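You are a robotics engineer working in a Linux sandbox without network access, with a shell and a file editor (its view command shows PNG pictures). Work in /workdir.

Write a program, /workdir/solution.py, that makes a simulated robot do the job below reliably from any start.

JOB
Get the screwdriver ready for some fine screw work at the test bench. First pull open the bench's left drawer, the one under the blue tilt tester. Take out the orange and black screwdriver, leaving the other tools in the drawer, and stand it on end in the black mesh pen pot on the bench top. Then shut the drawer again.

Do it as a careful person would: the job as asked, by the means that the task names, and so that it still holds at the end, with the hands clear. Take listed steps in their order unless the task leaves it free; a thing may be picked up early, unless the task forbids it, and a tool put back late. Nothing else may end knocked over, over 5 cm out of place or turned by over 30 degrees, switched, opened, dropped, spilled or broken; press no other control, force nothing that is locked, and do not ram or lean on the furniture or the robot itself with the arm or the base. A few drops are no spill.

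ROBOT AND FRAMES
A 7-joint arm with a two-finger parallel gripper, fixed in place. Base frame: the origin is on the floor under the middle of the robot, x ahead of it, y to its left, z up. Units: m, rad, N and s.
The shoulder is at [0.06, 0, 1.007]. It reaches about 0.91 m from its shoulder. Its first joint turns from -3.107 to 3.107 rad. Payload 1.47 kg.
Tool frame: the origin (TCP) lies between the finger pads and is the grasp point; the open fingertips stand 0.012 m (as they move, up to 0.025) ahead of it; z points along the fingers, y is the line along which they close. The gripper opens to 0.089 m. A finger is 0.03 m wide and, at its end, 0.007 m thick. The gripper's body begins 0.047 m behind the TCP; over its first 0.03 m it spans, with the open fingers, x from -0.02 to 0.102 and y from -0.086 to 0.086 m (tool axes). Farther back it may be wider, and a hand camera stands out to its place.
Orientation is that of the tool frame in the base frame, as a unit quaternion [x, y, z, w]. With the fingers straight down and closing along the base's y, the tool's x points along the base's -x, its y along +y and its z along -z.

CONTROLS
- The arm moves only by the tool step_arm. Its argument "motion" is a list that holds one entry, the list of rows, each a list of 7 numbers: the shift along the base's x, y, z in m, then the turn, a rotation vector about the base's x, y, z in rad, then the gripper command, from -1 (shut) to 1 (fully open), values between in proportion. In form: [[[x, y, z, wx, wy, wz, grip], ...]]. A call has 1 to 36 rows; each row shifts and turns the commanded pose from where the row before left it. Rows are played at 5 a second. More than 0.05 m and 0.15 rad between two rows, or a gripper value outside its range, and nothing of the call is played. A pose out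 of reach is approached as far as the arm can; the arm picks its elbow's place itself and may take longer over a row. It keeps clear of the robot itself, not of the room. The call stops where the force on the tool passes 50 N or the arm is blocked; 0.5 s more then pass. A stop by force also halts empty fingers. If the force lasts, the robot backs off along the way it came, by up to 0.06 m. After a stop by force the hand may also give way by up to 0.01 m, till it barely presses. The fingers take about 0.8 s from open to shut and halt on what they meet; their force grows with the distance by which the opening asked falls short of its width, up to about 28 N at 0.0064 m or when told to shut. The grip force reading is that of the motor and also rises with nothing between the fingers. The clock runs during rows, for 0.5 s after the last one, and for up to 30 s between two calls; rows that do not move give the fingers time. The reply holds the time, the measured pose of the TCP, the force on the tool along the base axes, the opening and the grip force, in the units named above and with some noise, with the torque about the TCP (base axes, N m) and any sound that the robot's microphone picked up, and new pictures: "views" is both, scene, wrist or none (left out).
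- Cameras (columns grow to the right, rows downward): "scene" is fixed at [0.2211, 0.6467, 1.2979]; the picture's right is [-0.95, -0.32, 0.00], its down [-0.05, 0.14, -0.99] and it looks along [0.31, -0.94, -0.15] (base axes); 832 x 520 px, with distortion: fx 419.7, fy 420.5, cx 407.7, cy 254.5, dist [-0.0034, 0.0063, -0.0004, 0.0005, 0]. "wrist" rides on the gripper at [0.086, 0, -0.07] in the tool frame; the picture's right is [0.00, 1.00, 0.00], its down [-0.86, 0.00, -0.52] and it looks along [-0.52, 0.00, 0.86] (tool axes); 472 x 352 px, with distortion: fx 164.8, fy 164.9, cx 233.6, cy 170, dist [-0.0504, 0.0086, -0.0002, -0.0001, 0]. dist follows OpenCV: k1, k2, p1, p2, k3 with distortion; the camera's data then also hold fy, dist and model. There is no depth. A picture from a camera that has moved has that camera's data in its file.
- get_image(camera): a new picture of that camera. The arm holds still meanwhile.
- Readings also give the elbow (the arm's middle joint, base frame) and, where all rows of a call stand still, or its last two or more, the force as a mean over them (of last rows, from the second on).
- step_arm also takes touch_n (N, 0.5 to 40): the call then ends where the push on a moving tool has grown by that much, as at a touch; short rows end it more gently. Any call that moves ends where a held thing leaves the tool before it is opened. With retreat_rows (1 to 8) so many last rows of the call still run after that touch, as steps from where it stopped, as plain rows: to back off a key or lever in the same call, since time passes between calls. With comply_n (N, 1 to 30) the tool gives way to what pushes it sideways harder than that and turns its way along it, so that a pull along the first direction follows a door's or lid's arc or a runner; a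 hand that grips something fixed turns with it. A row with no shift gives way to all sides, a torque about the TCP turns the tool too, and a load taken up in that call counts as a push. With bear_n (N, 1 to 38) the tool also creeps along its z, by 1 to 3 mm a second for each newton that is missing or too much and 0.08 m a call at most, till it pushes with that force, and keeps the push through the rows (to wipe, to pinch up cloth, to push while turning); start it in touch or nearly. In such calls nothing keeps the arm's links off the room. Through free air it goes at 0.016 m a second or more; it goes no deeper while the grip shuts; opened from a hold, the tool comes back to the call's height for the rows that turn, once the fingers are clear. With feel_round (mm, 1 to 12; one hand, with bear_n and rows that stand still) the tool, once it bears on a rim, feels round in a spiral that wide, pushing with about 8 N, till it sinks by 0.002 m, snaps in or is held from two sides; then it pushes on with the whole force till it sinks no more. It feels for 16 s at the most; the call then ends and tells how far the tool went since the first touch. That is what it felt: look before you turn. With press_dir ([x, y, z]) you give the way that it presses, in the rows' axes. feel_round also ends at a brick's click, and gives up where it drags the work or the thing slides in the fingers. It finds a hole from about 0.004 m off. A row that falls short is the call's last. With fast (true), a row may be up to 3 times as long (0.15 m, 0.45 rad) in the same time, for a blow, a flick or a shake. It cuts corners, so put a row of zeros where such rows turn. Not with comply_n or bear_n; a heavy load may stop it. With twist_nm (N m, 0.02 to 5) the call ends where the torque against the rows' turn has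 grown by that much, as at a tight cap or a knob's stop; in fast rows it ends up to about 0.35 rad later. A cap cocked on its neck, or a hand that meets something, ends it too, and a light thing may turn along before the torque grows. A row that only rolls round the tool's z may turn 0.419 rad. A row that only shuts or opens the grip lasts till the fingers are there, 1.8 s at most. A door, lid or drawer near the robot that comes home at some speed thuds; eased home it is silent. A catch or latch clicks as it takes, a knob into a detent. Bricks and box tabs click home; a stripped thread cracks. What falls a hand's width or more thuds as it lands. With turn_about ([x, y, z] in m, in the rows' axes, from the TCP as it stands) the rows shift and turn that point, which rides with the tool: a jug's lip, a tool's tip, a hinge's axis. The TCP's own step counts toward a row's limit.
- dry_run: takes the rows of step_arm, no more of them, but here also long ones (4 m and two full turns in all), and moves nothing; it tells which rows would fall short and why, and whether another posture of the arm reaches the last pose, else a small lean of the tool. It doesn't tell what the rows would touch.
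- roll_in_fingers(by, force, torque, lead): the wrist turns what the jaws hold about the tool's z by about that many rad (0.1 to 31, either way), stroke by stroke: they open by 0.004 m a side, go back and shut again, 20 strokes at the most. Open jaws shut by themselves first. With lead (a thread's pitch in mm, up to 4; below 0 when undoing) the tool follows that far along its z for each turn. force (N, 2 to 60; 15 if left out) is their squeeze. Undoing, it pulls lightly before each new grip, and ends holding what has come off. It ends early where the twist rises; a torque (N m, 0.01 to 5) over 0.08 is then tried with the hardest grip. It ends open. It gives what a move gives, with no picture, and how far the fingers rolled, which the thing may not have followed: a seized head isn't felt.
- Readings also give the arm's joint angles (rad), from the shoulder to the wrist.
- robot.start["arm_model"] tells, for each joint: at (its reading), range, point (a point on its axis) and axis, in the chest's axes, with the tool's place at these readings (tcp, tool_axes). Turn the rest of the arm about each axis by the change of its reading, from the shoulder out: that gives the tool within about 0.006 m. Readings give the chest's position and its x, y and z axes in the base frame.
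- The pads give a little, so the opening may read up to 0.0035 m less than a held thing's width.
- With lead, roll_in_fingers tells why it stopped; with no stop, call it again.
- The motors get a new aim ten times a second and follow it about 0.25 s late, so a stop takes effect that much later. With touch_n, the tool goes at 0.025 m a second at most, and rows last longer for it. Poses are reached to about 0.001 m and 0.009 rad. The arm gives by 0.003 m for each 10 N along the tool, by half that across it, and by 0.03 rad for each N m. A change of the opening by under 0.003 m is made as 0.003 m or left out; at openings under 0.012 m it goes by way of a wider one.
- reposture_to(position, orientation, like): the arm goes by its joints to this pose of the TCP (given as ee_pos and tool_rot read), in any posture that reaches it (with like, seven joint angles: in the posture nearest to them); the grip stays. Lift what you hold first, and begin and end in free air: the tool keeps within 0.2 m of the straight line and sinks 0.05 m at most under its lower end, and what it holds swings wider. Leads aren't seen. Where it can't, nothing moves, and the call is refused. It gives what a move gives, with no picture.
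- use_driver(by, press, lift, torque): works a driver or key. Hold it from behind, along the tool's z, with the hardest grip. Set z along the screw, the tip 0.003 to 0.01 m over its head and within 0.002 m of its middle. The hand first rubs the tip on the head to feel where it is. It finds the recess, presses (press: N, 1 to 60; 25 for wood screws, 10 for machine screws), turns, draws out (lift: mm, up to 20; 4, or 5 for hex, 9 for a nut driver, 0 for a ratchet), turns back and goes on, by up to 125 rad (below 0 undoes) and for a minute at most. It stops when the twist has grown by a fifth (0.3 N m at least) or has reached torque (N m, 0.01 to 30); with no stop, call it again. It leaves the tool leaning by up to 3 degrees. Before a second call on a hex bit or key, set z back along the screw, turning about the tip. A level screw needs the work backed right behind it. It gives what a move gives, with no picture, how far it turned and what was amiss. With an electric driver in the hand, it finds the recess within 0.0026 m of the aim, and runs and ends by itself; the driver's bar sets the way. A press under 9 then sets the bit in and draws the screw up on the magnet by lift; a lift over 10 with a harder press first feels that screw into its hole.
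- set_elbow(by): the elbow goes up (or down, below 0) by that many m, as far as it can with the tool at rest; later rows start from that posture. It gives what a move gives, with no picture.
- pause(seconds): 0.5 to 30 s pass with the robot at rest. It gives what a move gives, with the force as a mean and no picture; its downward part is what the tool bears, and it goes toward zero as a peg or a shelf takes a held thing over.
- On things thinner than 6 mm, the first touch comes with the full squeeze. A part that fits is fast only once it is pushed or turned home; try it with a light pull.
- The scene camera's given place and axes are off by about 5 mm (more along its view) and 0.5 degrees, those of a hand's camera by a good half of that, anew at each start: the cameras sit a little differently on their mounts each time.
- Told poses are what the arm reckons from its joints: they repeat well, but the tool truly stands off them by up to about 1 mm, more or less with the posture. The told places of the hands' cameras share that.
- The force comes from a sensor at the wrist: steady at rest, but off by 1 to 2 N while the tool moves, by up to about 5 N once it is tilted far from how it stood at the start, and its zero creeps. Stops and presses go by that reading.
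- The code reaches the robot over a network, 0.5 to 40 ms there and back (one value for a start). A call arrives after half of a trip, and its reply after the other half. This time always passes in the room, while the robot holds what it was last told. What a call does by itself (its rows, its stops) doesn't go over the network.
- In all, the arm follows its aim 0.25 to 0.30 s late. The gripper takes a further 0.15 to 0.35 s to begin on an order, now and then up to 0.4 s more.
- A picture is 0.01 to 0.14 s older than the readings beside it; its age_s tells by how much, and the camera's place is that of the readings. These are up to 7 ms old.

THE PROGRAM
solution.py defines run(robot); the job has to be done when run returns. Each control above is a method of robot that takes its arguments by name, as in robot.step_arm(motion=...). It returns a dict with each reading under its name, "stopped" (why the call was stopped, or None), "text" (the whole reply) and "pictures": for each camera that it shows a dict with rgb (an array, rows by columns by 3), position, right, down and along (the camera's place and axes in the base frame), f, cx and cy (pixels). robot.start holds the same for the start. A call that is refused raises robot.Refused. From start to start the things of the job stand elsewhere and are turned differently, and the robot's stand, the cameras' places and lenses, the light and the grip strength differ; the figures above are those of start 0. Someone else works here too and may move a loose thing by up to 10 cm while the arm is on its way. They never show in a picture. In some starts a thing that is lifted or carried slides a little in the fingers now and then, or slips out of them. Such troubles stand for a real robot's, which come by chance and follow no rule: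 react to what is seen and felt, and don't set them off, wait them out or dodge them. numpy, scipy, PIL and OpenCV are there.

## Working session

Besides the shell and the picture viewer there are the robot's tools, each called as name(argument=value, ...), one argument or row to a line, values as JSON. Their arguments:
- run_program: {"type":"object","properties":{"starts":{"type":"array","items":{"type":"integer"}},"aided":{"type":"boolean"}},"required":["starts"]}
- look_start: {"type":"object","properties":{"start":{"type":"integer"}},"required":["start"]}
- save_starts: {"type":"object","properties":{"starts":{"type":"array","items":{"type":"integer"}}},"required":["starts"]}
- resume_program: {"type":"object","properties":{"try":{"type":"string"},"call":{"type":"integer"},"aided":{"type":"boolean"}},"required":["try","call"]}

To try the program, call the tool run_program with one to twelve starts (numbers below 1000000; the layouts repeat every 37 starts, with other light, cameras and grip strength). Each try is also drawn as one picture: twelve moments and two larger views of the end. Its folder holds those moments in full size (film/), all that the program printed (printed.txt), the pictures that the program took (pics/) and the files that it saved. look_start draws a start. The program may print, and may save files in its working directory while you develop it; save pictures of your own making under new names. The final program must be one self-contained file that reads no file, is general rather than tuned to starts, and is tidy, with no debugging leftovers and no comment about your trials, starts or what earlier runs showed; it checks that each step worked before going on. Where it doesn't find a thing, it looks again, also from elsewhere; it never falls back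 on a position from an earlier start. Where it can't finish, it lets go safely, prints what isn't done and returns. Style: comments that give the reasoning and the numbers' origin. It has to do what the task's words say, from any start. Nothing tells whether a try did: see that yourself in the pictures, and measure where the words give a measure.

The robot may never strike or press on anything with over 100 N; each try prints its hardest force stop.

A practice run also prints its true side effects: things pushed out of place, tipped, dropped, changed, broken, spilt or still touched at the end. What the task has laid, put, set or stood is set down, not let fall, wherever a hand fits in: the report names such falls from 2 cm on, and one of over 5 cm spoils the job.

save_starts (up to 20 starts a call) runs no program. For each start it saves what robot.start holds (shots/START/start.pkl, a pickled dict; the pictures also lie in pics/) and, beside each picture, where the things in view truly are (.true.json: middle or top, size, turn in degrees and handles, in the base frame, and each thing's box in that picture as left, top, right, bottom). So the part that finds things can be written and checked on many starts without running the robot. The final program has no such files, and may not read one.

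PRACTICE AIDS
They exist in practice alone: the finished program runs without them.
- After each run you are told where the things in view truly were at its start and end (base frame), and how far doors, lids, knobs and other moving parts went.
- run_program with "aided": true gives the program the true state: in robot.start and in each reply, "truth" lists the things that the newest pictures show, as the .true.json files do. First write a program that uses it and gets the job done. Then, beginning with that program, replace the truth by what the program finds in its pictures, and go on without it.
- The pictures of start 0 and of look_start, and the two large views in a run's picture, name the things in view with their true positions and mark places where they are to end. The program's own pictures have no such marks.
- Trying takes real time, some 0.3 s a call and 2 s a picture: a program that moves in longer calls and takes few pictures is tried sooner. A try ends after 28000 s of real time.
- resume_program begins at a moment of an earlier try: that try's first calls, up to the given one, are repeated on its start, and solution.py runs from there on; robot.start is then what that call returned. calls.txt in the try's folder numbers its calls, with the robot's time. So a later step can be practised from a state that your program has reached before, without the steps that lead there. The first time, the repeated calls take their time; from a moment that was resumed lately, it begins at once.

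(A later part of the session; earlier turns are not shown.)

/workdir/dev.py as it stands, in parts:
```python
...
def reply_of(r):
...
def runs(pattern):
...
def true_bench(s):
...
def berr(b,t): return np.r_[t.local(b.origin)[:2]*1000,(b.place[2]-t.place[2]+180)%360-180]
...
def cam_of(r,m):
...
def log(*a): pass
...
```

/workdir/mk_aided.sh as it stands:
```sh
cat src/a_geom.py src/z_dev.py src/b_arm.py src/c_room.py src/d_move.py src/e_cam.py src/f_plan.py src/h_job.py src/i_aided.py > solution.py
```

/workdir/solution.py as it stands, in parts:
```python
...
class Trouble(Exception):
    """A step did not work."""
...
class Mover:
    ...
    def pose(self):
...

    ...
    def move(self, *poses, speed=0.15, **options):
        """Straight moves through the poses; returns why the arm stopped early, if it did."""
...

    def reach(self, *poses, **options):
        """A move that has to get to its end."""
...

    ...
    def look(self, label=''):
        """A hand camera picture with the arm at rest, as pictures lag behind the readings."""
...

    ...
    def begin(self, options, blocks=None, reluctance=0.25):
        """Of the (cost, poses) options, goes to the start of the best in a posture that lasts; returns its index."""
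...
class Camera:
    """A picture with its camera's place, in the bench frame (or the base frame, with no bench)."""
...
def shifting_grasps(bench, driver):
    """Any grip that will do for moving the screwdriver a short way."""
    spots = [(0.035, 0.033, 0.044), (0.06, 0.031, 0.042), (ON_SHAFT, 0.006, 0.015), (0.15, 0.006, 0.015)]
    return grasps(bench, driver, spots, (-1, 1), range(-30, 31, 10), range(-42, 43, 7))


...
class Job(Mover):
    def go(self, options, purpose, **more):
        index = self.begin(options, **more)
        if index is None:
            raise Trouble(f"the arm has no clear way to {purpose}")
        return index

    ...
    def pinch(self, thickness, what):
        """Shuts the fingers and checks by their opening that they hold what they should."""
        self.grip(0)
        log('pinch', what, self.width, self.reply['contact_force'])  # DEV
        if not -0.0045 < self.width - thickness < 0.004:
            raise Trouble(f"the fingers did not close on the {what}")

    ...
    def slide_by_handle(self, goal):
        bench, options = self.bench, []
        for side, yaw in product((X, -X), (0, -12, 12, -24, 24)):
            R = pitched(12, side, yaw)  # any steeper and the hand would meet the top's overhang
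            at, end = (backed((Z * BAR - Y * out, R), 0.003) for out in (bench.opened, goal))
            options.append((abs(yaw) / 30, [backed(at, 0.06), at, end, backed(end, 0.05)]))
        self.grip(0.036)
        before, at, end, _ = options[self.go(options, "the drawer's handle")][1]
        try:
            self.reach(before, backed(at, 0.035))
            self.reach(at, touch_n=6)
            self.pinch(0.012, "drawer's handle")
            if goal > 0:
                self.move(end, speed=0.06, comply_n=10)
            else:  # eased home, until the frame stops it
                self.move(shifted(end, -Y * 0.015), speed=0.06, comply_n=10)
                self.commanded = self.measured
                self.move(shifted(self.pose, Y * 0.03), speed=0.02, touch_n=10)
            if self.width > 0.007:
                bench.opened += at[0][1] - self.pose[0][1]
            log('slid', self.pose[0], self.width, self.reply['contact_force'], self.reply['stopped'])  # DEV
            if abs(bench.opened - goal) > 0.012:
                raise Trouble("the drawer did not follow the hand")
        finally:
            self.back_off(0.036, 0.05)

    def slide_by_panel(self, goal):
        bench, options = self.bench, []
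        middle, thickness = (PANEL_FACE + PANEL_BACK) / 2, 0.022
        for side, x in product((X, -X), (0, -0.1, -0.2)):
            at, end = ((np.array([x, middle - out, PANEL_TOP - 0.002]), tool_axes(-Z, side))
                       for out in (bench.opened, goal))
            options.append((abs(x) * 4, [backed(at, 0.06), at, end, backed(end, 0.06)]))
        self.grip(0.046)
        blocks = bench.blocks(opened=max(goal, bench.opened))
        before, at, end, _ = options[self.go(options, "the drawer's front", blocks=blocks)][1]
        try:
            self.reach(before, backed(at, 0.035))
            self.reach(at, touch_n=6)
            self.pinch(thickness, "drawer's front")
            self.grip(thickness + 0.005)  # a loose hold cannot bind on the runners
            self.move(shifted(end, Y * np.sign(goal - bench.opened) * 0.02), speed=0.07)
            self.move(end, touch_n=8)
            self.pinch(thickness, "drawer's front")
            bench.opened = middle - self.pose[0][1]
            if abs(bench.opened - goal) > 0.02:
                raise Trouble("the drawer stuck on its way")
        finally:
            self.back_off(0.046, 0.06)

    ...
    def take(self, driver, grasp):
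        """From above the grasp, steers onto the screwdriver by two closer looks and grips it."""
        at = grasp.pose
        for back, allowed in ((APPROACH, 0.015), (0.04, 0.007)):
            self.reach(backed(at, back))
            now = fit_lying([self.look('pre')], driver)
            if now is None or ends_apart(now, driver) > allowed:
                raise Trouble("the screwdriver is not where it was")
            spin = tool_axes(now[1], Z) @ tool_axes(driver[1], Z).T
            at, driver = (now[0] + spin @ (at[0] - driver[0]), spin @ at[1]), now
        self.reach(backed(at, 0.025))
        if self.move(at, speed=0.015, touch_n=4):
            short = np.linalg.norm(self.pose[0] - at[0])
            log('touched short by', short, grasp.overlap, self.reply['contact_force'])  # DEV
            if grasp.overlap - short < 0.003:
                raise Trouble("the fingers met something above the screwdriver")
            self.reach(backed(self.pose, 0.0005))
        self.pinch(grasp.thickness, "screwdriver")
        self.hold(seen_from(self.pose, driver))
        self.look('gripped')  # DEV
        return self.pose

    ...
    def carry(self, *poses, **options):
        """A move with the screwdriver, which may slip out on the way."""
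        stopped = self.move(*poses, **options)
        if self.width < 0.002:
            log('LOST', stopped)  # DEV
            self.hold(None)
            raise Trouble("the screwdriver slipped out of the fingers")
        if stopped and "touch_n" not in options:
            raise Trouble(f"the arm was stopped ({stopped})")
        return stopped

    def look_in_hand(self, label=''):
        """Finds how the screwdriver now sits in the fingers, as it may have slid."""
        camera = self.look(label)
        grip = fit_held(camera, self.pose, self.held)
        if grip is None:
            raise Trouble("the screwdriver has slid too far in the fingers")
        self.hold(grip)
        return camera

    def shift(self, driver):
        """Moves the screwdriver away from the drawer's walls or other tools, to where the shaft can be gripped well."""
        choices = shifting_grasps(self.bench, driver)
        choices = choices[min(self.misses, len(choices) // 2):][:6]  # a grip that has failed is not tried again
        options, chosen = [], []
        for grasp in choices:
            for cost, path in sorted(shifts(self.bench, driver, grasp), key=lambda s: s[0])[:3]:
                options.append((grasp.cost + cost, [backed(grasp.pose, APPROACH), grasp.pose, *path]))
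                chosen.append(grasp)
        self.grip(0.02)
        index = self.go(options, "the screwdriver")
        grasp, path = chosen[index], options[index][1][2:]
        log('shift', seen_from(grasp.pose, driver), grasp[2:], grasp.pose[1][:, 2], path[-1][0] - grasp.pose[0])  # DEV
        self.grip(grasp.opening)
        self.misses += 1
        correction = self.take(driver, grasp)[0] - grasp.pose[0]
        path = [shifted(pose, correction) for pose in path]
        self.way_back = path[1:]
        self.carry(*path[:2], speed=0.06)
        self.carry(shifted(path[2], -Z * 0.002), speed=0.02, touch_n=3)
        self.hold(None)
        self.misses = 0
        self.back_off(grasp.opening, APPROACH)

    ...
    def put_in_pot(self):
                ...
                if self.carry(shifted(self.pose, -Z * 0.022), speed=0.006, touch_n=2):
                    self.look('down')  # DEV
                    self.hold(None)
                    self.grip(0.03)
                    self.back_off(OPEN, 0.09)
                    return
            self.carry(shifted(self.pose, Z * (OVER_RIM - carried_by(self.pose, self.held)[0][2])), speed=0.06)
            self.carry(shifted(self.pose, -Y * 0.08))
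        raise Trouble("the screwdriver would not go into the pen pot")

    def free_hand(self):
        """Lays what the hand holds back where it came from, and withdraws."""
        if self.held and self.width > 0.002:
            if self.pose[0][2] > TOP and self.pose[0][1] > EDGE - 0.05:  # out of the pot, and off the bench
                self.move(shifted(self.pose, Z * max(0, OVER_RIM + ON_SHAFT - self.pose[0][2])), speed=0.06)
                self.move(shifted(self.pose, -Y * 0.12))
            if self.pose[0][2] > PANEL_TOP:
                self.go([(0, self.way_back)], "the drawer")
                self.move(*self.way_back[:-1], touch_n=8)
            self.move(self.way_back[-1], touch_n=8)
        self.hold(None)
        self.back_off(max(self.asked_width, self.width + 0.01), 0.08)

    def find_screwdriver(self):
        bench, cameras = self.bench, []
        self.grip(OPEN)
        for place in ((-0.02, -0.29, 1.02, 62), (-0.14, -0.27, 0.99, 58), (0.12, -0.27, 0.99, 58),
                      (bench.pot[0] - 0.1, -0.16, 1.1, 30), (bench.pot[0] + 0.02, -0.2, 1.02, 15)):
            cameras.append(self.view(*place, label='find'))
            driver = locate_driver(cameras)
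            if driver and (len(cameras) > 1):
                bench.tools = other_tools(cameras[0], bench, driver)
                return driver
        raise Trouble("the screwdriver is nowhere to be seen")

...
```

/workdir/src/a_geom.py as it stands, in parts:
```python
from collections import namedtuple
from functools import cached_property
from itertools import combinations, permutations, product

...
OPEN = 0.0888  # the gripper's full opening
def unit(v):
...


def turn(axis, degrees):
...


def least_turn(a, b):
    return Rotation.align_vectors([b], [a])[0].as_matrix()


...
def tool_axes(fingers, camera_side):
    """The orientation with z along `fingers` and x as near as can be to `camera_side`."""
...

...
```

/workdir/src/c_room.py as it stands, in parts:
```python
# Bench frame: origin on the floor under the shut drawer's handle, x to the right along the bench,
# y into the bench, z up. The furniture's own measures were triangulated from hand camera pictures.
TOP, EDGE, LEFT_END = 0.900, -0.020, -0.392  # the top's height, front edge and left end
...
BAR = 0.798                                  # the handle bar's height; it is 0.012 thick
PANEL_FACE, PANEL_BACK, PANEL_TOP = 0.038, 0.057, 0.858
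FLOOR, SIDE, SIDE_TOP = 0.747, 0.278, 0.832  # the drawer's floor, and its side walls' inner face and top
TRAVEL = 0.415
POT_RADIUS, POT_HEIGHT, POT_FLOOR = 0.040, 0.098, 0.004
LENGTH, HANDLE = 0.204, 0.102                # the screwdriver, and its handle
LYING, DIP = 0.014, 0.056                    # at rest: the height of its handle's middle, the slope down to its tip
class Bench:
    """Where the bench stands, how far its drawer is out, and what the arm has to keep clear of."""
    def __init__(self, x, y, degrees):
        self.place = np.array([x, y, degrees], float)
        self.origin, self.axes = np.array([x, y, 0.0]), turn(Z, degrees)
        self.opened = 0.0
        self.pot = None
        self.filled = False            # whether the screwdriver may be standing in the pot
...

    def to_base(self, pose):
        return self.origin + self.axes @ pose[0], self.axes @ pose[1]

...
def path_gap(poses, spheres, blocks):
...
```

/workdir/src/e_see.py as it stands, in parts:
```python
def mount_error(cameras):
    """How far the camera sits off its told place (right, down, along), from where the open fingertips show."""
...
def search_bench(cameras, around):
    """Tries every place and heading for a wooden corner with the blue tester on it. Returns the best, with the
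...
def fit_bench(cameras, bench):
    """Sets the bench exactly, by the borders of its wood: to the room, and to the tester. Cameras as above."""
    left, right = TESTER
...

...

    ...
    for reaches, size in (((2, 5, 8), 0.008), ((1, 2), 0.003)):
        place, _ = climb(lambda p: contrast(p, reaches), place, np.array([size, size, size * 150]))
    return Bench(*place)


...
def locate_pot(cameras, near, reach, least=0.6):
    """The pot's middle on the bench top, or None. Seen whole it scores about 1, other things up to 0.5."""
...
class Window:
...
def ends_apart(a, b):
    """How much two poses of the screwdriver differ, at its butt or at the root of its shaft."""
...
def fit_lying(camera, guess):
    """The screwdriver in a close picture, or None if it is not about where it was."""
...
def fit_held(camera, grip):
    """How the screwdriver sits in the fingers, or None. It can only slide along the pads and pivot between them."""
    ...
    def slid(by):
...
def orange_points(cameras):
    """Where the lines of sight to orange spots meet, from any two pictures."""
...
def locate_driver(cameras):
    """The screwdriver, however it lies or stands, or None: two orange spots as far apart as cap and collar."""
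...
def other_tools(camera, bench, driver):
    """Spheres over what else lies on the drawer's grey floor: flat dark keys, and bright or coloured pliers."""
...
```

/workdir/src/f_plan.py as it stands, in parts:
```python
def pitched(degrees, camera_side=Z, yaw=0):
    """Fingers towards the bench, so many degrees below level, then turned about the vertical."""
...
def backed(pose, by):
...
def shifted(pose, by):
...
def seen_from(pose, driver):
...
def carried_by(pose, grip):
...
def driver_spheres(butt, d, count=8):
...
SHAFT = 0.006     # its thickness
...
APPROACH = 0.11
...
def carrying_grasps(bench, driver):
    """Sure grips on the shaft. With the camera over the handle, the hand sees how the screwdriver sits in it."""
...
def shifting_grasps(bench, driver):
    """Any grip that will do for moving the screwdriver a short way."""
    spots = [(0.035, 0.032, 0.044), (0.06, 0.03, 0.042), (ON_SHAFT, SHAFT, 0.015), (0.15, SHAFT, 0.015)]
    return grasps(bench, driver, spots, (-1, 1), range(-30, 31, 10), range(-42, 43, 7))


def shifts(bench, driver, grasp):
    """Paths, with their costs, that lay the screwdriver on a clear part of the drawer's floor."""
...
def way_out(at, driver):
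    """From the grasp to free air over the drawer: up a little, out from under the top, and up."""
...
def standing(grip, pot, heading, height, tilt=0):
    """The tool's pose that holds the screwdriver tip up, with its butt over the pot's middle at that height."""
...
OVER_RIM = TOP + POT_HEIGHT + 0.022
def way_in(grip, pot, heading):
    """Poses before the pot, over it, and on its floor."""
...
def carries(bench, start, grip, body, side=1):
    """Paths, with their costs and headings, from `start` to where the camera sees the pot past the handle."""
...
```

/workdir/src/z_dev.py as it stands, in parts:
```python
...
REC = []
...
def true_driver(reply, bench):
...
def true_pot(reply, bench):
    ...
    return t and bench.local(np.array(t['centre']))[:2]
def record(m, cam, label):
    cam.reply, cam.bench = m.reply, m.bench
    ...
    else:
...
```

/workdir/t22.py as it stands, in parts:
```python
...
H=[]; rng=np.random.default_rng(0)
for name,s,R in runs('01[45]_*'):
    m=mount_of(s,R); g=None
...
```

```bash
cd /workdir; python - <<'EOF'
def sub(f,a,b):
    s=open(f).read(); assert s.count(a)==1,(f,a,s.count(a)); open(f,'w').write(s.replace(a,b))
sub('src/a_geom.py','''    return Rotation.align_vectors([b], [a])[0].as_matrix()
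''','''    """The rotation that takes direction a to direction b the shortest way."""
    axis = np.cross(a, b)
    return turn(axis + 1e-12, np.degrees(np.arctan2(np.linalg.norm(axis), a @ b)))
''')
sub('src/f_plan.py','spots = [(0.035, 0.032, 0.044), (0.06, 0.03, 0.042)','spots = [(0.035, 0.033, 0.044), (0.06, 0.031, 0.042)')
EOF
cat > src/h_job.py <<'EOF'
BY_HANDLE = 0.14  # further out, the handle comes too near the robot's stand; the front panel is held from above instead


class Job(Mover):

    def __init__(self, robot):
        super().__init__(robot)
        self.held = None      # the screwdriver's (butt, direction) in the tool frame
        self.way_back = []    # poses that would lay it down again
        self.misses = 0       # grips that have failed in a row

    def go(self, options, purpose, **more):
        index = self.begin(options, **more)
        if index is None:
            raise Trouble(f"the arm has no clear way to {purpose}")
        return index

    def view(self, x, y, z, pitch):
        self.go([(abs(yaw) / 30, [(np.array([x, y, z]), pitched(pitch, Z, yaw))]) for yaw in (0, -15, 15, -30, 30)],
                "a place to look from")
        return self.look()

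    def pinch(self, thickness, what):
        """Shuts the fingers and checks by their opening that they hold what they should, and nothing more."""
        self.grip(0)
        log('pinch', what, self.width, self.reply['contact_force'])  # DEV
        if abs(self.width - thickness) > 0.001 + thickness / 5:
            raise Trouble(f"the fingers did not close on the {what}")

    def back_off(self, opening, by):
        self.commanded = self.measured
        self.grip(opening)
        self.move(backed(self.pose, by), speed=0.1)

    # The bench and the pot

    def find_bench(self):
        """Looks round from high up and near the robot until the bench shows, then measures it from in front."""
        below = self.arm.shoulder * [1, 1, 0]
        cameras = [Camera(self.robot.start)]
        likely = unit(search_bench(cameras, below)[0].origin - below)
        for degrees in (0, 60, -60, 120, -120, 180):
            out = turn(Z, degrees) @ likely
            self.bench = None
            if self.begin([(0, [(below + out * 0.38 + Z * 1.25, tool_axes(out - 0.9 * Z, Z))])]) is None:
                continue
            cameras.append(self.look())
            bench, area = search_bench(cameras, below)
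            log('search', bench.place, area)  # DEV
            if area > 0.045:  # about half of what a full view gives
                self.bench = bench
                return self.measure_bench()
        raise Trouble("the test bench is nowhere to be seen")

    def measure_bench(self):
        """One picture from above tells where the top's borders lie; one from low down tells how far off they are."""
        self.grip(OPEN)
        replies = []
        for place in ((-0.12, -0.17, 1.12, 45), (0, -0.17, 0.95, 25)):
            self.view(*place)
            replies.append(self.reply)
            self.mount = mount_error([Camera(reply) for reply in replies])
            self.bench.put(fit_bench([Camera(reply, None, self.mount) for reply in replies], self.bench))
            log('bench', self.bench.place, self.mount * 1000)  # DEV

    def find_pot(self):
        """Sets the pot's place, looking along the bench if need be. Returns the two pictures that show it."""
        bench = self.bench
        for x in ([] if bench.pot is None else [bench.pot[0]]) + [0.1, 0.35, -0.15]:
            cameras = [self.view(x + aside, -0.16, 1.1, 30) for aside in (-0.1, 0.05)]
            pot = locate_pot(cameras, np.array([x, 0.05]), 0.2)
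            if pot is not None:
                bench.pot = pot
                return cameras
        raise Trouble("the pen pot is nowhere to be seen")

    # The drawer

    def slide_by_handle(self, goal):
        bench, options = self.bench, []
        for side, yaw in product((X, -X), (0, -12, 12, -24, 24)):
            R = pitched(12, side, yaw)  # any steeper and the hand would meet the top's overhang
            at, end = (backed((Z * BAR - Y * out, R), 0.003) for out in (bench.opened, goal))
            options.append((abs(yaw) / 30, [backed(at, 0.06), at, end, backed(end, 0.05)]))
        self.grip(0.036)
        before, at, end, _ = options[self.go(options, "the drawer's handle")][1]
        try:
            self.reach(before, at, touch_n=6)
            self.pinch(0.012, "drawer's handle")
            self.move(end if goal else shifted(end, -Y * 0.015), speed=0.06, comply_n=10, touch_n=25)
            self.commanded = self.measured
            home = not goal and self.move(shifted(self.pose, Y * 0.03), speed=0.02, touch_n=10)  # until the frame stops it
            bench.opened += at[0][1] - self.pose[0][1]
            log('slid', self.pose[0], self.width, self.reply['contact_force'], self.reply['stopped'])  # DEV
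            if self.width < 0.007 or abs(bench.opened - goal) > 0.012 or not (goal or home):
                raise Trouble("the drawer did not follow the hand")
        finally:
            self.back_off(0.036, 0.05)

    def slide_by_panel(self, goal):
        bench, options = self.bench, []
        middle = (PANEL_FACE + PANEL_BACK) / 2
        for side, x in product((X, -X), (0, -0.1, -0.2)):
            at, end = ((np.array([x, middle - out, PANEL_TOP - 0.002]), tool_axes(-Z, side))
                       for out in (bench.opened, goal))
            options.append((abs(x) * 4, [backed(at, 0.06), at, end, backed(end, 0.06)]))
        self.grip(0.046)
        blocks = bench.blocks(opened=max(goal, bench.opened))
        before, at, end, _ = options[self.go(options, "the drawer's front", blocks=blocks)][1]
        try:
            self.reach(before, at, touch_n=6)
            self.pinch(0.02, "drawer's front")
            self.grip(0.027)  # a loose hold cannot bind on the runners
            self.move(end, touch_n=12)
            log('panel', self.pose[0], self.reply['contact_force'], self.reply['stopped'])  # DEV
            self.pinch(0.02, "drawer's front")
            bench.opened = middle - self.pose[0][1]
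            if abs(bench.opened - goal) > 0.02:
                raise Trouble("the drawer stuck on its way")
        finally:
            self.back_off(0.046, 0.06)

    def slide_drawer(self, goal):
        """Opens or shuts the drawer. After a mishap the bench is measured afresh."""
        for tries_left in (2, 1, 0):
            try:
                if goal and self.bench.opened < BY_HANDLE - 0.012:
                    self.slide_by_handle(BY_HANDLE)
                if goal or self.bench.opened > BY_HANDLE + 0.02:
                    self.slide_by_panel(goal or BY_HANDLE)
                if not goal:
                    self.slide_by_handle(0)
                return
            except Trouble:
                log('!!!', sys.exc_info()[1])  # DEV
                if not tries_left:
                    raise
                self.measure_bench()

    # The screwdriver

    def find_screwdriver(self):
        """Three pictures of the drawer; if it is not there, more of the drawer's back and of the top."""
        bench, cameras = self.bench, []
        self.grip(OPEN)
        for places in ([(-0.02, -0.29, 1.02, 62), (-0.14, -0.27, 0.99, 58), (0.12, -0.27, 0.99, 58)],
                       [(-0.1, -0.2, 0.94, 20), (0.1, -0.2, 0.94, 20)],
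                       [(bench.pot[0] + aside, -0.2, 1.08, 20) for aside in (-0.2, -0.05, 0.1)]):
            cameras += [self.view(*place) for place in places]
            driver = locate_driver(cameras)
            if driver:
                bench.tools = other_tools(cameras[0], bench, driver)
                log('driver', *driver, len(bench.tools))  # DEV
                return driver
        raise Trouble("the screwdriver is nowhere to be seen")

    def take(self, driver, grasp):
        """From above the grasp, steers onto the screwdriver by two closer looks and grips it."""
        at = grasp.pose
        self.grip(grasp.opening)
        for back, allowed in ((APPROACH, 0.015), (0.05, 0.007)):
            self.reach(backed(at, back), touch_n=5)
            now = fit_lying(self.look(), driver)
            if now is None or ends_apart(now, driver) > allowed:
                raise Trouble("the screwdriver is not where it was")
            spin = least_turn(driver[1], now[1])
            at, driver = (now[0] + spin @ (at[0] - driver[0]), spin @ at[1]), now
        self.misses += 1
        if self.move(backed(at, 0.03), at, speed=0.015, touch_n=4):
            short = np.linalg.norm(self.pose[0] - at[0])
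            log('touched short by', short, grasp.overlap, self.reply['contact_force'])  # DEV
            if grasp.overlap - short < 0.002:
                raise Trouble("the fingers met something above the screwdriver")
            self.reach(backed(self.pose, 0.0005))
        self.pinch(grasp.thickness, "screwdriver")
        self.hold(seen_from(self.pose, driver))
        self.way_back, self.misses = [self.pose], 0
        return driver

    def hold(self, grip):
        self.held = grip
        self.load = driver_spheres(*grip) if grip else np.zeros((0, 4))

    def carry(self, *poses, **options):
        """A move with the screwdriver, which may slip out on the way."""
        stopped = self.move(*poses, **options)
        if self.width < SHAFT / 3:
            log('LOST', stopped)  # DEV
            raise Trouble("the screwdriver slipped out of the fingers")
        if stopped and "touch_n" not in options:
            raise Trouble(f"the arm was stopped ({stopped})")
        return stopped

    def look_in_hand(self):
        """Finds how the screwdriver now sits in the fingers, as it may have slid."""
        camera = self.look()
        grip = fit_held(camera, self.held)
        if grip is None or self.width < SHAFT / 3:
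            raise Trouble("the screwdriver has slid too far in the fingers")
        self.hold(grip)
        return camera

    def shift(self, driver):
        """Moves the screwdriver away from the drawer's walls or other tools, to where the shaft can be gripped well."""
        choices = shifting_grasps(self.bench, driver)
        options, chosen = [], []
        for grasp in choices[min(self.misses, len(choices) // 2):][:6]:  # a grip that has failed is not tried again
            for cost, path in sorted(shifts(self.bench, driver, grasp), key=lambda s: s[0])[:3]:
                options.append((grasp.cost + cost, [backed(grasp.pose, APPROACH), grasp.pose, *path]))
                chosen.append(grasp)
        self.grip(0.02)
        index = self.go(options, "the screwdriver")
        grasp, path = chosen[index], options[index][1][2:]
        log('shift', seen_from(grasp.pose, driver), grasp[2:], grasp.pose[1][:, 2], path[-1][0] - grasp.pose[0])  # DEV
        self.take(driver, grasp)
        correction = self.pose[0] - grasp.pose[0]
        up, over, down = (shifted(pose, correction) for pose in path)
        self.carry(up, over, speed=0.06)
        self.carry(shifted(down, -Z * 0.002), speed=0.02, touch_n=3)
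        self.hold(None)
        self.back_off(grasp.opening, APPROACH)

    def pick(self, driver):
        """Lifts the screwdriver out, if there is a grip in which it can go all the way into the pot."""
        bench, options, chosen = self.bench, [], []
        walls = bench.blocks(floor=False)
        for grasp in carrying_grasps(bench, driver)[:8]:
            at = grasp.pose
            grip, out = seen_from(at, driver), way_out(at, driver)
            load = np.vstack([self.body, driver_spheres(*grip)])
            if path_gap([at] + out, load, walls) > min(0.002, path_gap([at], load, walls) - 0.002):
                for cost, _, path, rest in carries(bench, out[-1], grip, self.body):
                    options.append((grasp.cost + cost, [backed(at, APPROACH), at] + out + path[1:] + rest))
                    chosen.append(grasp)
        self.grip(0.02)
        index = self.begin(options)
        if index is None:
            return False
        log('pick', seen_from(chosen[index].pose, driver), chosen[index][2:], chosen[index].pose[1][:, 2])  # DEV
        driver = self.take(driver, chosen[index])
        out = way_out(self.pose, driver)
        self.way_back = out[::-1] + self.way_back
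        self.carry(*out)
        self.look_in_hand()
        return True

    def sight_pot(self):
        """Carries the screwdriver to where the camera sees the pot, which may have been moved. Returns the heading."""
        bench = self.bench
        for side in (1, -1, 1, -1):
            ways = list(carries(bench, self.pose, self.held, self.body, side))
            index = self.begin([(cost, path + rest) for cost, _, path, rest in ways], reluctance=2)
            if index is None:
                continue
            _, heading, path, _ = ways[index]
            log('heading', heading)  # DEV
            self.carry(*path[1:])
            pot = locate_pot([self.look_in_hand()], bench.pot, 0.13)
            if pot is not None:
                moved, bench.pot = np.linalg.norm(pot - bench.pot), pot
                if moved < 0.03:
                    return heading
        raise Trouble("the pen pot cannot be seen or reached")

    def put_in_pot(self):
        entered = None
        for _ in range(4):
            heading, pot = self.sight_pot(), self.bench.pot
            self.carry(*way_in(self.held, pot, heading)[:2], speed=0.1)
            self.look_in_hand()
            self.carry(way_in(self.held, pot, heading)[1])
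            low = standing(self.held, pot, heading, TOP + POT_FLOOR + 0.015)
            if not self.carry(low, touch_n=3):
                # The pot should now show round the handle. That is hard to see, so it will also do that the pot
                # was found in the same place before and after a trial entry.
                unmoved = entered is not None and np.linalg.norm(pot - entered) < 0.012
                entered = pot
                if unmoved or locate_pot([self.look()], pot, 0.012, least=0.2) is not None:
                    if self.carry(shifted(low, -Z * 0.03), speed=0.006, touch_n=2):
                        log('down', carried_by(self.pose, self.held)[0], self.reply['contact_force'])  # DEV
                        self.hold(None)
                        self.grip(0.03)  # it tips softly against the rim
                        return self.back_off(OPEN, 0.09)
            self.leave_pot()
        raise Trouble("the screwdriver would not go into the pen pot")

    def leave_pot(self):
        self.carry(shifted(self.pose, Z * max(0, OVER_RIM - carried_by(self.pose, self.held)[0][2])), speed=0.06)
        self.carry(shifted(self.pose, -Y * 0.1))

    def free_hand(self):
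        """Lays what the hand holds back where it came from, and withdraws."""
        self.commanded = self.measured
        if self.held and self.width > SHAFT / 3:
            with suppress(Trouble):
                if self.pose[0][2] > TOP + POT_HEIGHT and self.pose[0][1] > EDGE - 0.05:
                    self.leave_pot()
                if self.pose[0][2] > PANEL_TOP and len(self.way_back) > 1:
                    self.go([(0, self.way_back)], "the drawer")
                    self.carry(*self.way_back[:-1], touch_n=8)
                self.carry(self.way_back[-1], touch_n=4)
        self.hold(None)
        self.back_off(min(OPEN, max(self.asked_width, self.width + 0.01)), 0.08)

    def stands_in_pot(self):
        """Whether two pictures agree on something orange in the pot's mouth or over it."""
        self.bench.filled = True
        self.grip(OPEN)
        points = orange_points(self.find_pot())
        log('in pot?', [np.round(p - np.r_[self.bench.pot, 0], 3) for p in points if np.linalg.norm(p[:2] - self.bench.pot) < 0.1])  # DEV
        self.bench.filled = any(np.linalg.norm(p[:2] - self.bench.pot) < POT_RADIUS and 0.06 < p[2] - TOP < 0.14
                                for p in points)
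        return self.bench.filled

    def stand_screwdriver(self):
        why = "it could not be gripped well"
        for _ in range(12):
            driver = self.find_screwdriver()
            try:
                if self.misses > 1 or not self.pick(driver):
                    self.shift(driver)
                    continue
                self.put_in_pot()
            except Trouble as trouble:
                log('!!!', trouble)  # DEV
                why = str(trouble)
                self.free_hand()
            if self.stands_in_pot():
                return
        raise Trouble(why)


def run(robot):
    job = Job(robot)
    try:
        job.find_bench()
        job.find_pot()
        job.slide_drawer(TRAVEL)
    except (Trouble, robot.Refused) as trouble:
        print(f"Not done: the drawer is not open, and the screwdriver is not in the pen pot: {trouble}.")
        return
    try:
        job.stand_screwdriver()
    except (Trouble, robot.Refused) as trouble:
        job.free_hand()
        print(f"Not done: the screwdriver does not stand in the pen pot: {trouble}.")
    try:
        job.slide_drawer(0)
        job.view(0, -0.2, 1.0, 25)  # the hand ends clear of everything
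    except (Trouble, robot.Refused) as trouble:
        print(f"Not done: the drawer is not shut: {trouble}.")
EOF
python - <<'EOF'
def sub(f,a,b):
    s=open(f).read(); assert s.count(a)==1,(f,a,s.count(a)); open(f,'w').write(s.replace(a,b))
sub('src/a_geom.py','from collections import namedtuple\n','from collections import namedtuple\nfrom contextlib import suppress\n')
sub('src/c_room.py','''        self.place = np.array([x, y, degrees], float)
        self.origin, self.axes = np.array([x, y, 0.0]), turn(Z, degrees)
''','''        self.put((x, y, degrees))
''')
sub('src/c_room.py','''    def to_base(self, pose):''','''    def put(self, place):
        self.place = np.array(place, float)
        self.origin, self.axes = np.r_[self.place[:2], 0], turn(Z, self.place[2])

    def to_base(self, pose):''')
sub('src/e_see.py','''np.array([size, size, size * 150]))
    return Bench(*place)''','''np.array([size, size, size * 150]))
    return place''')
s=open('src/z_dev.py').read()
a=s.index('def record')
s=s[:a]+'''def record(m):
    f=sys._getframe(2); names=[]
    while f and len(names)<3:
        if f.f_code.co_name not in ('view','<listcomp>'): names.append(f.f_code.co_name)
        f=f.f_back
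    label=names[0]+('/'+names[1] if names[0]=='look_in_hand' else '')
    REC.append((label, m.reply['pictures']['wrist'], m.reply.get('truth'), m.bench.place if m.bench else None, m.bench.opened if m.bench else 0, m.measured, m.width))
    if m.bench and m.reply.get('truth'):
        d = true_driver(m.reply, m.bench); P, R = m.pose
        log('SNAP', len(REC) - 1, label, 't', m.reply['t'], 'drv', *(d or ()), 'inhand', *(((d[0] - P) @ R, d[1] @ R) if d and m.asked_width == 0 else ()), 'pot', true_pot(m.reply, m.bench))
    else:
        log('SNAP', len(REC) - 1, label, 't', m.reply['t'])
'''
open('src/z_dev.py','w').write(s)
EOF
cat > src/y_dev.py <<'EOF'


_run = run
def run(robot):
    import time, traceback
    try:
        _run(robot)
    except Exception:
        log('!!! CRASH', traceback.format_exc()); raise
    finally:
        log('CPU', time.process_time())
        pickle.dump(REC, open('rec.pkl', 'wb'))
EOF
cat > mk_dev.sh <<'EOF'
cd /workdir/src; for f in a_geom z_dev b_arm c_room e_cam e_see d_move f_plan h_job y_dev $1; do cat $f.py; echo; echo; done > ../solution.py
EOF
sh mk_dev.sh; python -c "import solution"; python -m pyflakes solution.py 2>&1 | head
cat > t24.py <<'EOF'
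from dev import *
E=[];LG=[]
import dev; dev.log=lambda *a:LG.append(a)
for name,s,R in runs('01[45]_*'):
    rs=[reply_of(r) for r in R if r[0]=='bench']; t=true_bench(s)
    rng=np.random.default_rng(s); b=Bench(*(t.place+rng.uniform(-1,1,3)*[.025,.025,3]))
    m=mount_error([Camera(rs[0])]); b.put(fit_bench([Camera(rs[0],None,m)],b)); e1=berr(b,t)
    m2=mount_error([Camera(r) for r in rs]); b.put(fit_bench([Camera(r,None,m2) for r in rs],b)); 
    C=[cam_of(r,m2) for r in R if r[0]=='check']
    p=locate_pot(C,np.array([.1,.05]),.2) if C else None
    print(name,e1,berr(b,t),(m-m2)*1000,p is not None and (p-true_pot(C[0].reply,C[0].bench))*1000,LG[-1][2])
EOF
python t24.py
```

```text
python3.13: No module named pyflakes
014_7 [ 1.921 -1.031 -0.251] [ 1.78  -0.298 -0.132] [0.052 0.06  0.073] [0.657 2.342] 1.053408314182516
014_9 [-2.025 -1.477 -0.24 ] [-1.963 -0.523 -0.121] [0.21  0.305 0.013] [-1.624 -0.094] 0.9841161590251675
014_13 [ 0.759 -2.798 -0.376] [ 0.982 -1.365 -0.244] [-0.051 -0.046 -0.115] [ 0.395 -1.797] 1.0451636795489758
014_14 [-0.55  -0.932 -0.118] [ 0.199 -0.823  0.03 ] [ 0.068  0.021 -0.182] [-1.857 -1.917] 1.0164998745859846
014_17 [-1.406  1.563  0.267] [-0.841  0.595  0.376] [ 0.052 -0.017 -0.077] False 1.0164998745859846
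014_18 [-3.252 -1.221 -0.733] [-1.868 -0.164 -0.533] [-0.138  0.023  0.005] [0.31  0.352] 1.0187447328565788
015_17 [-1.272  1.225  0.258] [-0.953  0.654  0.377] [ 0.123 -0.066 -0.032] [-1.649 -0.535] 1.0043734886264584
015_19 [-3.311 -1.803 -0.446] [-2.904 -0.144 -0.437] [ 0.316  0.04  -0.257] [-0.006  0.789] 0.9594314965581479
015_20 [-1.524 -1.271 -0.071] [-0.552 -0.298  0.116] [0.016 0.222 0.152] [-0.602 -1.04 ] 1.1007697587729506
015_21 [ 4.188 -2.429 -0.197] [ 2.896 -1.306 -0.261] [-0.121  0.002 -0.122] [ 2.19  -0.291] 1.0097356305036587
015_22 [ 0.566 -0.223  0.007] [0.807 0.302 0.2  ] [-0.006  0.073 -0.109] False 1.0097356305036587
015_23 [ 1.95   0.117 -0.147] [ 2.002  1.313 -0.107] [ 0.093 -0.009 -0.075] [1.136 1.499] 1.0016011291007771
015_24 [-1.659 -1.421 -0.497] [-0.743 -0.219 -0.436] [-0.166  0.127  0.119] [ 0.054 -1.387] 1.0987847250671243
015_25 [ 2.496 -0.363  0.529] [ 1.71  -0.463  0.603] [-0.008 -0.081  0.192] [1.185 2.331] 1.01007932190162
015_26 [-2.626  0.085 -0.128] [-2.216  0.293 -0.096] [0.025 0.177 0.196] [-1.942 -1.317] 1.0034029628311458
015_28 [-2.287  0.05  -0.29 ] [-1.804  0.619 -0.133] [-0.074  0.057  0.279] [-1.45  -1.585] 1.012224769713155
```

run_program(
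  starts=[29,30,31],
  aided=true,
)

```text
start 29: the program ran to its end; ended at 210 s after 99 calls; force stops 0; side effects: none; picture: runs/016_start29/film.png
truly, at the start (base frame, m): left test bench drawer middle [0.185, -0.849, 0.778], slid to 0.0 (shut 0.0, open 0.415); pen pot middle [0.03, -0.685, 0.949], turned -90.0 degrees
truly, at the end (base frame, m): left test bench drawer middle [0.185, -0.849, 0.778], slid to -0.0 (shut 0.0, open 0.415); cross screwdriver middle [0.03, -0.685, 1.005], turned 60.0 degrees; pen pot middle [0.03, -0.685, 0.949], turned -90.0 degrees; return key middle [0.365, -0.756, 0.943], slid to -0.0 (shut 0.0, open 0.005); gauge power switch middle [-0.05, -0.756, 0.95], turned to -7.0 degrees (shut -7.0, open 7.0); start key middle [0.425, -0.756, 0.943], slid to -0.0 (shut 0.0, open 0.005); tilt plate middle [0.283, -0.87, 0.978], turned to -0.0 degrees (shut 0.0, open 45.0); tilt tester power switch middle [0.485, -0.756, 0.945], turned to -7.0 degrees (shut -7.0, open 7.0); zero key middle [-0.145, -0.756, 0.948], slid to -0.0 (shut 0.0, open 0.005)
truly, parts that move: left test bench drawer slides from 0 (shut) to 415 (open) mm: 0 at the start, 0 to 415 on the way, -0 at the end; return key slides from 0 (shut) to 5 (open) mm: -0 at the start, -0 to -0 on the way, -0 at the end; start key slides from 0 (shut) to 5 (open) mm: -0 at the start, -0 to -0 on the way, -0 at the end; tilt tester power switch turns from -7 (shut) to 7 (open) degrees: -7 at the start, -7 to -7 on the way, -7 at the end; tilt plate turns from 0 (shut) to 45 (open) degrees: -0 at the start, -0 to -0 on the way, -0 at the end; gauge power switch turns from -7 (shut) to 7 (open) degrees: -7 at the start, -7 to -7 on the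 way, -7 at the end; zero key slides from 0 (shut) to 5 (open) mm: -0 at the start, -0 to -0 on the way, -0 at the end; gauge pad slides from 0 (shut) to 20 (open) mm: -0 at the start, -0 to -0 on the way, -0 at the end

start 30: the program ran to its end; ended at 205 s after 99 calls; force stops 0; side effects: none; picture: runs/016_start30/film.png
truly, at the start (base frame, m): left test bench drawer middle [0.185, -0.849, 0.778], slid to 0.0 (shut 0.0, open 0.415); pen pot middle [0.03, -0.685, 0.949], turned -90.0 degrees
truly, at the end (base frame, m): left test bench drawer middle [0.185, -0.849, 0.778], slid to 0.0 (shut 0.0, open 0.415); cross screwdriver middle [0.031, -0.676, 1.005], turned 60.0 degrees; pen pot middle [0.03, -0.685, 0.949], turned -90.0 degrees; return key middle [0.365, -0.756, 0.943], slid to -0.0 (shut 0.0, open 0.005); gauge power switch middle [-0.05, -0.756, 0.95], turned to -7.0 degrees (shut -7.0, open 7.0); start key middle [0.425, -0.756, 0.943], slid to -0.0 (shut 0.0, open 0.005); tilt plate middle [0.283, -0.87, 0.978], turned to -0.0 degrees (shut 0.0, open 45.0); tilt tester power switch middle [0.485, -0.756, 0.945], turned to -7.0 degrees (shut -7.0, open 7.0); zero key middle [-0.145, -0.756, 0.948], slid to -0.0 (shut 0.0, open 0.005)
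truly, parts that move: left test bench drawer slides from 0 (shut) to 415 (open) mm: 0 at the start, 0 to 414.3 on the way, 0 at the end; return key slides from 0 (shut) to 5 (open) mm: -0 at the start, -0 to -0 on the way, -0 at the end; start key slides from 0 (shut) to 5 (open) mm: -0 at the start, -0 to -0 on the way, -0 at the end; tilt tester power switch turns from -7 (shut) to 7 (open) degrees: -7 at the start, -7 to -7 on the way, -7 at the end; tilt plate turns from 0 (shut) to 45 (open) degrees: -0 at the start, -0 to -0 on the way, -0 at the end; gauge power switch turns from -7 (shut) to 7 (open) degrees: -7 at the start, -7 to -7 on the way, -7 at the end; zero key slides from 0 (shut) to 5 (open) mm: -0 at the start, -0 to -0 on the way, -0 at the end; gauge pad slides from 0 (shut) to 20 (open) mm: -0 at the start, -0 to -0 on the way, -0 at the end

start 31: the program ran to its end; ended at 207 s after 97 calls; force stops 0; side effects: none; picture: runs/016_start31/film.png
truly, at the start (base frame, m): left test bench drawer middle [0.135, -0.899, 0.778], slid to 0.0 (shut 0.0, open 0.415); pen pot middle [-0.02, -0.735, 0.949], turned -90.0 degrees
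truly, at the end (base frame, m): left test bench drawer middle [0.135, -0.899, 0.778], slid to 0.0 (shut 0.0, open 0.415); cross screwdriver middle [-0.024, -0.731, 1.005], turned 134.0 degrees; pen pot middle [-0.02, -0.735, 0.949], turned -90.0 degrees; return key middle [0.315, -0.806, 0.943], slid to -0.0 (shut 0.0, open 0.005); gauge power switch middle [-0.1, -0.806, 0.95], turned to -7.0 degrees (shut -7.0, open 7.0); start key middle [0.375, -0.806, 0.943], slid to -0.0 (shut 0.0, open 0.005); tilt plate middle [0.233, -0.92, 0.978], turned to -0.0 degrees (shut 0.0, open 45.0); tilt tester power switch middle [0.435, -0.806, 0.945], turned to -7.0 degrees (shut -7.0, open 7.0); zero key middle [-0.195, -0.806, 0.948], slid to -0.0 (shut 0.0, open 0.005)
truly, parts that move: left test bench drawer slides from 0 (shut) to 415 (open) mm: 0 at the start, 0 to 415 on the way, 0 at the end; return key slides from 0 (shut) to 5 (open) mm: -0 at the start, -0 to -0 on the way, -0 at the end; start key slides from 0 (shut) to 5 (open) mm: -0 at the start, -0 to -0 on the way, -0 at the end; tilt tester power switch turns from -7 (shut) to 7 (open) degrees: -7 at the start, -7 to -7 on the way, -7 at the end; tilt plate turns from 0 (shut) to 45 (open) degrees: -0 at the start, -0 to -0 on the way, -0 at the end; gauge power switch turns from -7 (shut) to 7 (open) degrees: -7 at the start, -7 to -7 on the way, -7 at the end; zero key slides from 0 (shut) to 5 (open) mm: -0 at the start, -0 to -0 on the way, -0 at the end; gauge pad slides from 0 (shut) to 20 (open) mm: -0 at the start, -0 to -0 on the way, -0 at the end
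```

```bash
cd /workdir; cut -c1-230 runs/016_start30/log.txt; grep -h '!!!\|search\|touched\|down\|in pot\|CPU\|slid\|panel' runs/016_start{29,31}/log.txt | cut -c1-200
```

```text
   swing off [ 0.11  -1.259 -0.456  2.184 -1.228  1.621  0.852] [-0.967  0.351  0.168  0.09   0.708 -0.665 -0.463] None
begin 0 1 cost 0.00 total 0.65 ease -0.81 [ 0.11  -1.259 -0.456  2.184 -1.228  1.621  0.852] 1 4.5
begin 0 1 cost 0.00 total 0.66 ease 2.60 [ 0.197 -1.298 -0.444  2.179 -1.28   1.701  0.874] 1 7.1
SNAP 0 find_bench t 8.1
search [  0.173  -0.667 182.   ] 0.098185405
begin 0 5 cost 0.00 total 0.25 ease 2.65 [ 0.579 -0.946 -1.044  2.076 -1.528  1.403  1.292] 1 11.3
SNAP 1 measure_bench t 12.2 drv inhand pot [0.144 0.013]
bench [  0.186  -0.667 179.775] [ 3.244  4.72  -4.175]
begin 0 5 cost 0.00 total 0.32 ease 2.01 [ 0.208 -1.096 -1.393  2.63  -2.406  1.15   1.753] 1 14.1
SNAP 2 measure_bench t 15.1 drv inhand pot [0.156 0.019]
bench [  0.185  -0.668 179.965] [ 3.02   4.7   -4.236]
begin 0 5 cost 0.00 total 0.20 ease 2.34 [ 0.153 -1.053 -1.015  2.394 -1.847  1.147  1.374] 1 16.7
SNAP 3 find_pot t 17.7 drv inhand pot [0.155 0.018]
begin 0 5 cost 0.00 total 0.15 ease 0.95 [-0.212 -1.287 -1.044  2.45  -1.812  0.964  1.011] 1 19.1
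SNAP 4 find_pot t 20.0 drv inhand pot [0.155 0.018]
   pot [0.154 0.018] 1.0194735580260064
begin 5 10 cost 0.00 total 0.59 ease 1.01 [-0.803  0.63  -0.46   2.185 -2.749  0.914  1.68 ] 2 28.4
pinch drawer's handle 0.0112 [0.1, -1.6, 0.5]
slid [ 0.    -0.142  0.799] 0.0112 [-0.9, -4.4, -1.8] None
begin 0 6 cost 0.00 total 0.73 ease 1.31 [-1.365  0.442  0.011  1.6   -0.004  1.099  1.79 ] 2 51.8
pinch drawer's front 0.0216 [-0.5, -0.3, -0.1]
panel [-0.    -0.366  0.856] [-0.8, -3.3, 1.2] None
pinch drawer's front 0.02 [-0.7, -2.9, 1.9]
begin 0 5 cost 0.00 total 0.47 ease 1.03 [-1.666 -0.647  0.496  2.574  0.18   0.697  0.272] 1 79.6
SNAP 5 find_screwdriver t 80.5 drv [-0.225 -0.206  0.762] [0.263 0.965 0.   ] inhand pot [0.155 0.018]
begin 0 5 cost 0.00 total 0.18 ease 2.05 [-1.829 -0.412  0.908  2.423 -0.036  0.532  0.709] 1 82.5
SNAP 6 find_screwdriver t 83.5 drv [-0.225 -0.206  0.762] [0.263 0.965 0.   ] inhand pot [0.155 0.018]
begin 0 5 cost 0.00 total 0.31 ease 0.89 [-1.81  -0.645  0.277  2.747  0.326  0.479 -0.215] 1 85.3
SNAP 7 find_screwdriver t 86.2 drv [-0.225 -0.206  0.762] [0.263 0.965 0.   ] inhand pot [0.155 0.018]
   fits [(array([-0.225, -0.205,  0.763]), array([0.94, 0.94, 0.94])), (array([-0.225, -0.205,  0.763]), array([0.95, 0.94, 0.94])), (array([-0.225, -0.205,  0.764]), array([0.94, 0.94, 0.94])), (array([-0.225, -0.205,  0.763]), a
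driver [-0.225 -0.205  0.764] [ 0.265  0.963 -0.056] 175
begin 4 20 cost 1.38 total 2.13 ease 1.15 [-1.228  0.701  0.263  1.317 -0.244  1.106 -2.223] 1 95.6
pick (array([ 0.123, -0.   ,  0.002]), array([-0.993,  0.   ,  0.122])) (0.02, 0.006, np.float64(0.007999999999999993), np.float64(0.012956291488092055)) [ 0.018  0.064 -0.998]
SNAP 8 take t 98.5 drv [-0.225 -0.206  0.762] [0.263 0.965 0.   ] inhand pot [0.155 0.018]
   close [-0.227 -0.207  0.762] [ 0.267  0.963 -0.037] 0.9667285384337012
SNAP 9 take t 102.5 drv [-0.225 -0.206  0.762] [0.263 0.965 0.   ] inhand pot [0.155 0.018]
   close [-0.227 -0.206  0.764] [ 0.266  0.962 -0.063] 0.9655333620071095
pinch screwdriver 0.006 [-0.3, 0.0, 0.0]
SNAP 10 look_in_hand/pick t 111.5 drv [-0.226 -0.269  0.926] [0.267 0.964 0.018] inhand [ 0.124 -0.001  0.005] [-0.999  0.013  0.049] pot [0.155 0.018]
   held [-0.965  1.236  1.081  0.848] 0.9662120055083535
begin 2 3 cost 0.55 total 4.94 ease 0.57 [-0.443  0.549 -0.73   1.536  0.351  1.141 -2.512] 1 115.2
heading -25
SNAP 11 look_in_hand/sight_pot t 119.8 drv [ 0.206 -0.208  0.987] [0.305 0.646 0.7  ] inhand [0.124 0.    0.003] [-0.998  0.002  0.062] pot [0.155 0.018]
   held [ 1.836  1.319 -1.026 -0.443] 0.6269030641559256
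   pot [0.156 0.013] 1.3067870551672858
SNAP 12 look_in_hand/put_in_pot t 124.7 drv [0.157 0.016 1.02 ] [-0.018 -0.071  0.997] inhand [ 0.125 -0.     0.004] [-0.998 -0.007  0.054] pot [0.155 0.018]
   held [-1.242  1.142 -0.536 -0.816] 0.9071750445276816
SNAP 13 put_in_pot t 131.7 drv [0.157 0.015 0.918] [-0.018 -0.053  0.998] inhand [ 0.125 -0.     0.004] [-0.998 -0.002  0.063] pot [0.155 0.018]
   pot [0.153 0.02 ] 0.59224575678726
down [0.155 0.014 0.904] [0.9, -2.3, -2.2]
begin 0 5 cost 0.00 total 0.53 ease 1.06 [-0.522 -0.599 -0.829  2.412 -1.598  0.47   1.355] 1 144.9
SNAP 14 find_pot t 145.8 drv [0.158 0.014 0.903] [-0.036 -0.053  0.998] inhand pot [0.155 0.018]
   swing off [-0.236 -1.48  -1.057  2.429 -1.823  1.034  0.821] [-0.188  0.346 -0.053 -0.015  0.135 -0.359  0.067] None
begin 0 5 cost 0.00 total 0.30 ease 0.35 [-0.236 -1.48  -1.057  2.429 -1.823  1.034  0.821] 1 147.2
SNAP 15 find_pot t 148.2 drv [0.158 0.014 0.903] [-0.036 -0.053  0.998] inhand pot [0.155 0.018]
   pot [0.155 0.018] 1.0187679822968176
in pot? [array([ 0.007, -0.087,  1.151]), array([ 0.001, -0.002,  0.988]), array([ 0.001, -0.003,  0.895])]
begin 0 6 cost 0.00 total 0.65 ease 1.33 [-1.256 -0.434  0.077  2.611  0.041  0.963  1.934] 2 154.4
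pinch drawer's front 0.018 [0.0, -0.2, -0.4]
panel [-0.001 -0.094  0.856] [0.5, 3.0, -0.5] None
pinch drawer's front 0.0212 [0.5, 2.9, -0.2]
begin 5 10 cost 0.00 total 0.74 ease 0.99 [-0.697  0.367 -0.366  2.661 -2.614  1.18   1.616] 2 185.8
pinch drawer's handle 0.0112 [0.2, -1.4, -1.9]
slid [-0.    -0.002  0.799] 0.0112 [0.5, -1.4, -1.9] stopped in row 7: the force on the tool changed by as much as was asked; the commanded pose now lies on the row's line, as far along as the tool got
begin 0 5 cost 0.00 total 0.36 ease 1.81 [-0.886 -0.354 -0.392  2.572 -2.185  0.423  2.242] 2 204.4
SNAP 16 run t 205.3 drv [0.158 0.014 0.903] [-0.036 -0.053  0.998] inhand pot [0.155 0.018]
CPU 12.665978438
search [  0.18  -0.66 180.  ] 0.10655144
slid [ 0.001 -0.142  0.799] 0.0112 [0.5, -4.7, 3.1] None
panel [-0.    -0.365  0.857] [-0.7, -3.6, 1.3] None
down [0.159 0.026 0.903] [0.2, -0.5, 1.1]
in pot? [array([0.002, 0.008, 0.986]), array([ 0.001, -0.001,  0.903])]
panel [-0.    -0.094  0.855] [0.9, 3.7, 0.6] None
slid [-0.     0.002  0.798] 0.0108 [-0.5, 1.3, 0.4] stopped in row 8: the force on the tool changed by as much as was asked; the commanded pose now lies on the row's line, as far along as the tool got
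CPU 14.121935581
search [  0.13  -0.71 180.  ] 0.11632397
slid [-0.    -0.142  0.798] 0.0112 [0.9, -2.5, 1.7] None
panel [-0.001 -0.365  0.857] [-1.2, -3.6, 1.4] None
down [0.156 0.018 0.905] [1.6, -1.2, 0.9]
in pot? [array([0.001, 0.001, 0.988]), array([ 0.002, -0.002,  0.898])]
panel [ 0.    -0.094  0.857] [-0.9, 3.4, 1.5] None
slid [ 0.001 -0.     0.797] 0.0112 [0.6, 1.3, 1.9] stopped in row 7: the force on the tool changed by as much as was asked; the commanded pose now lies on the row's line, as far along as the tool got
CPU 15.827714181
```

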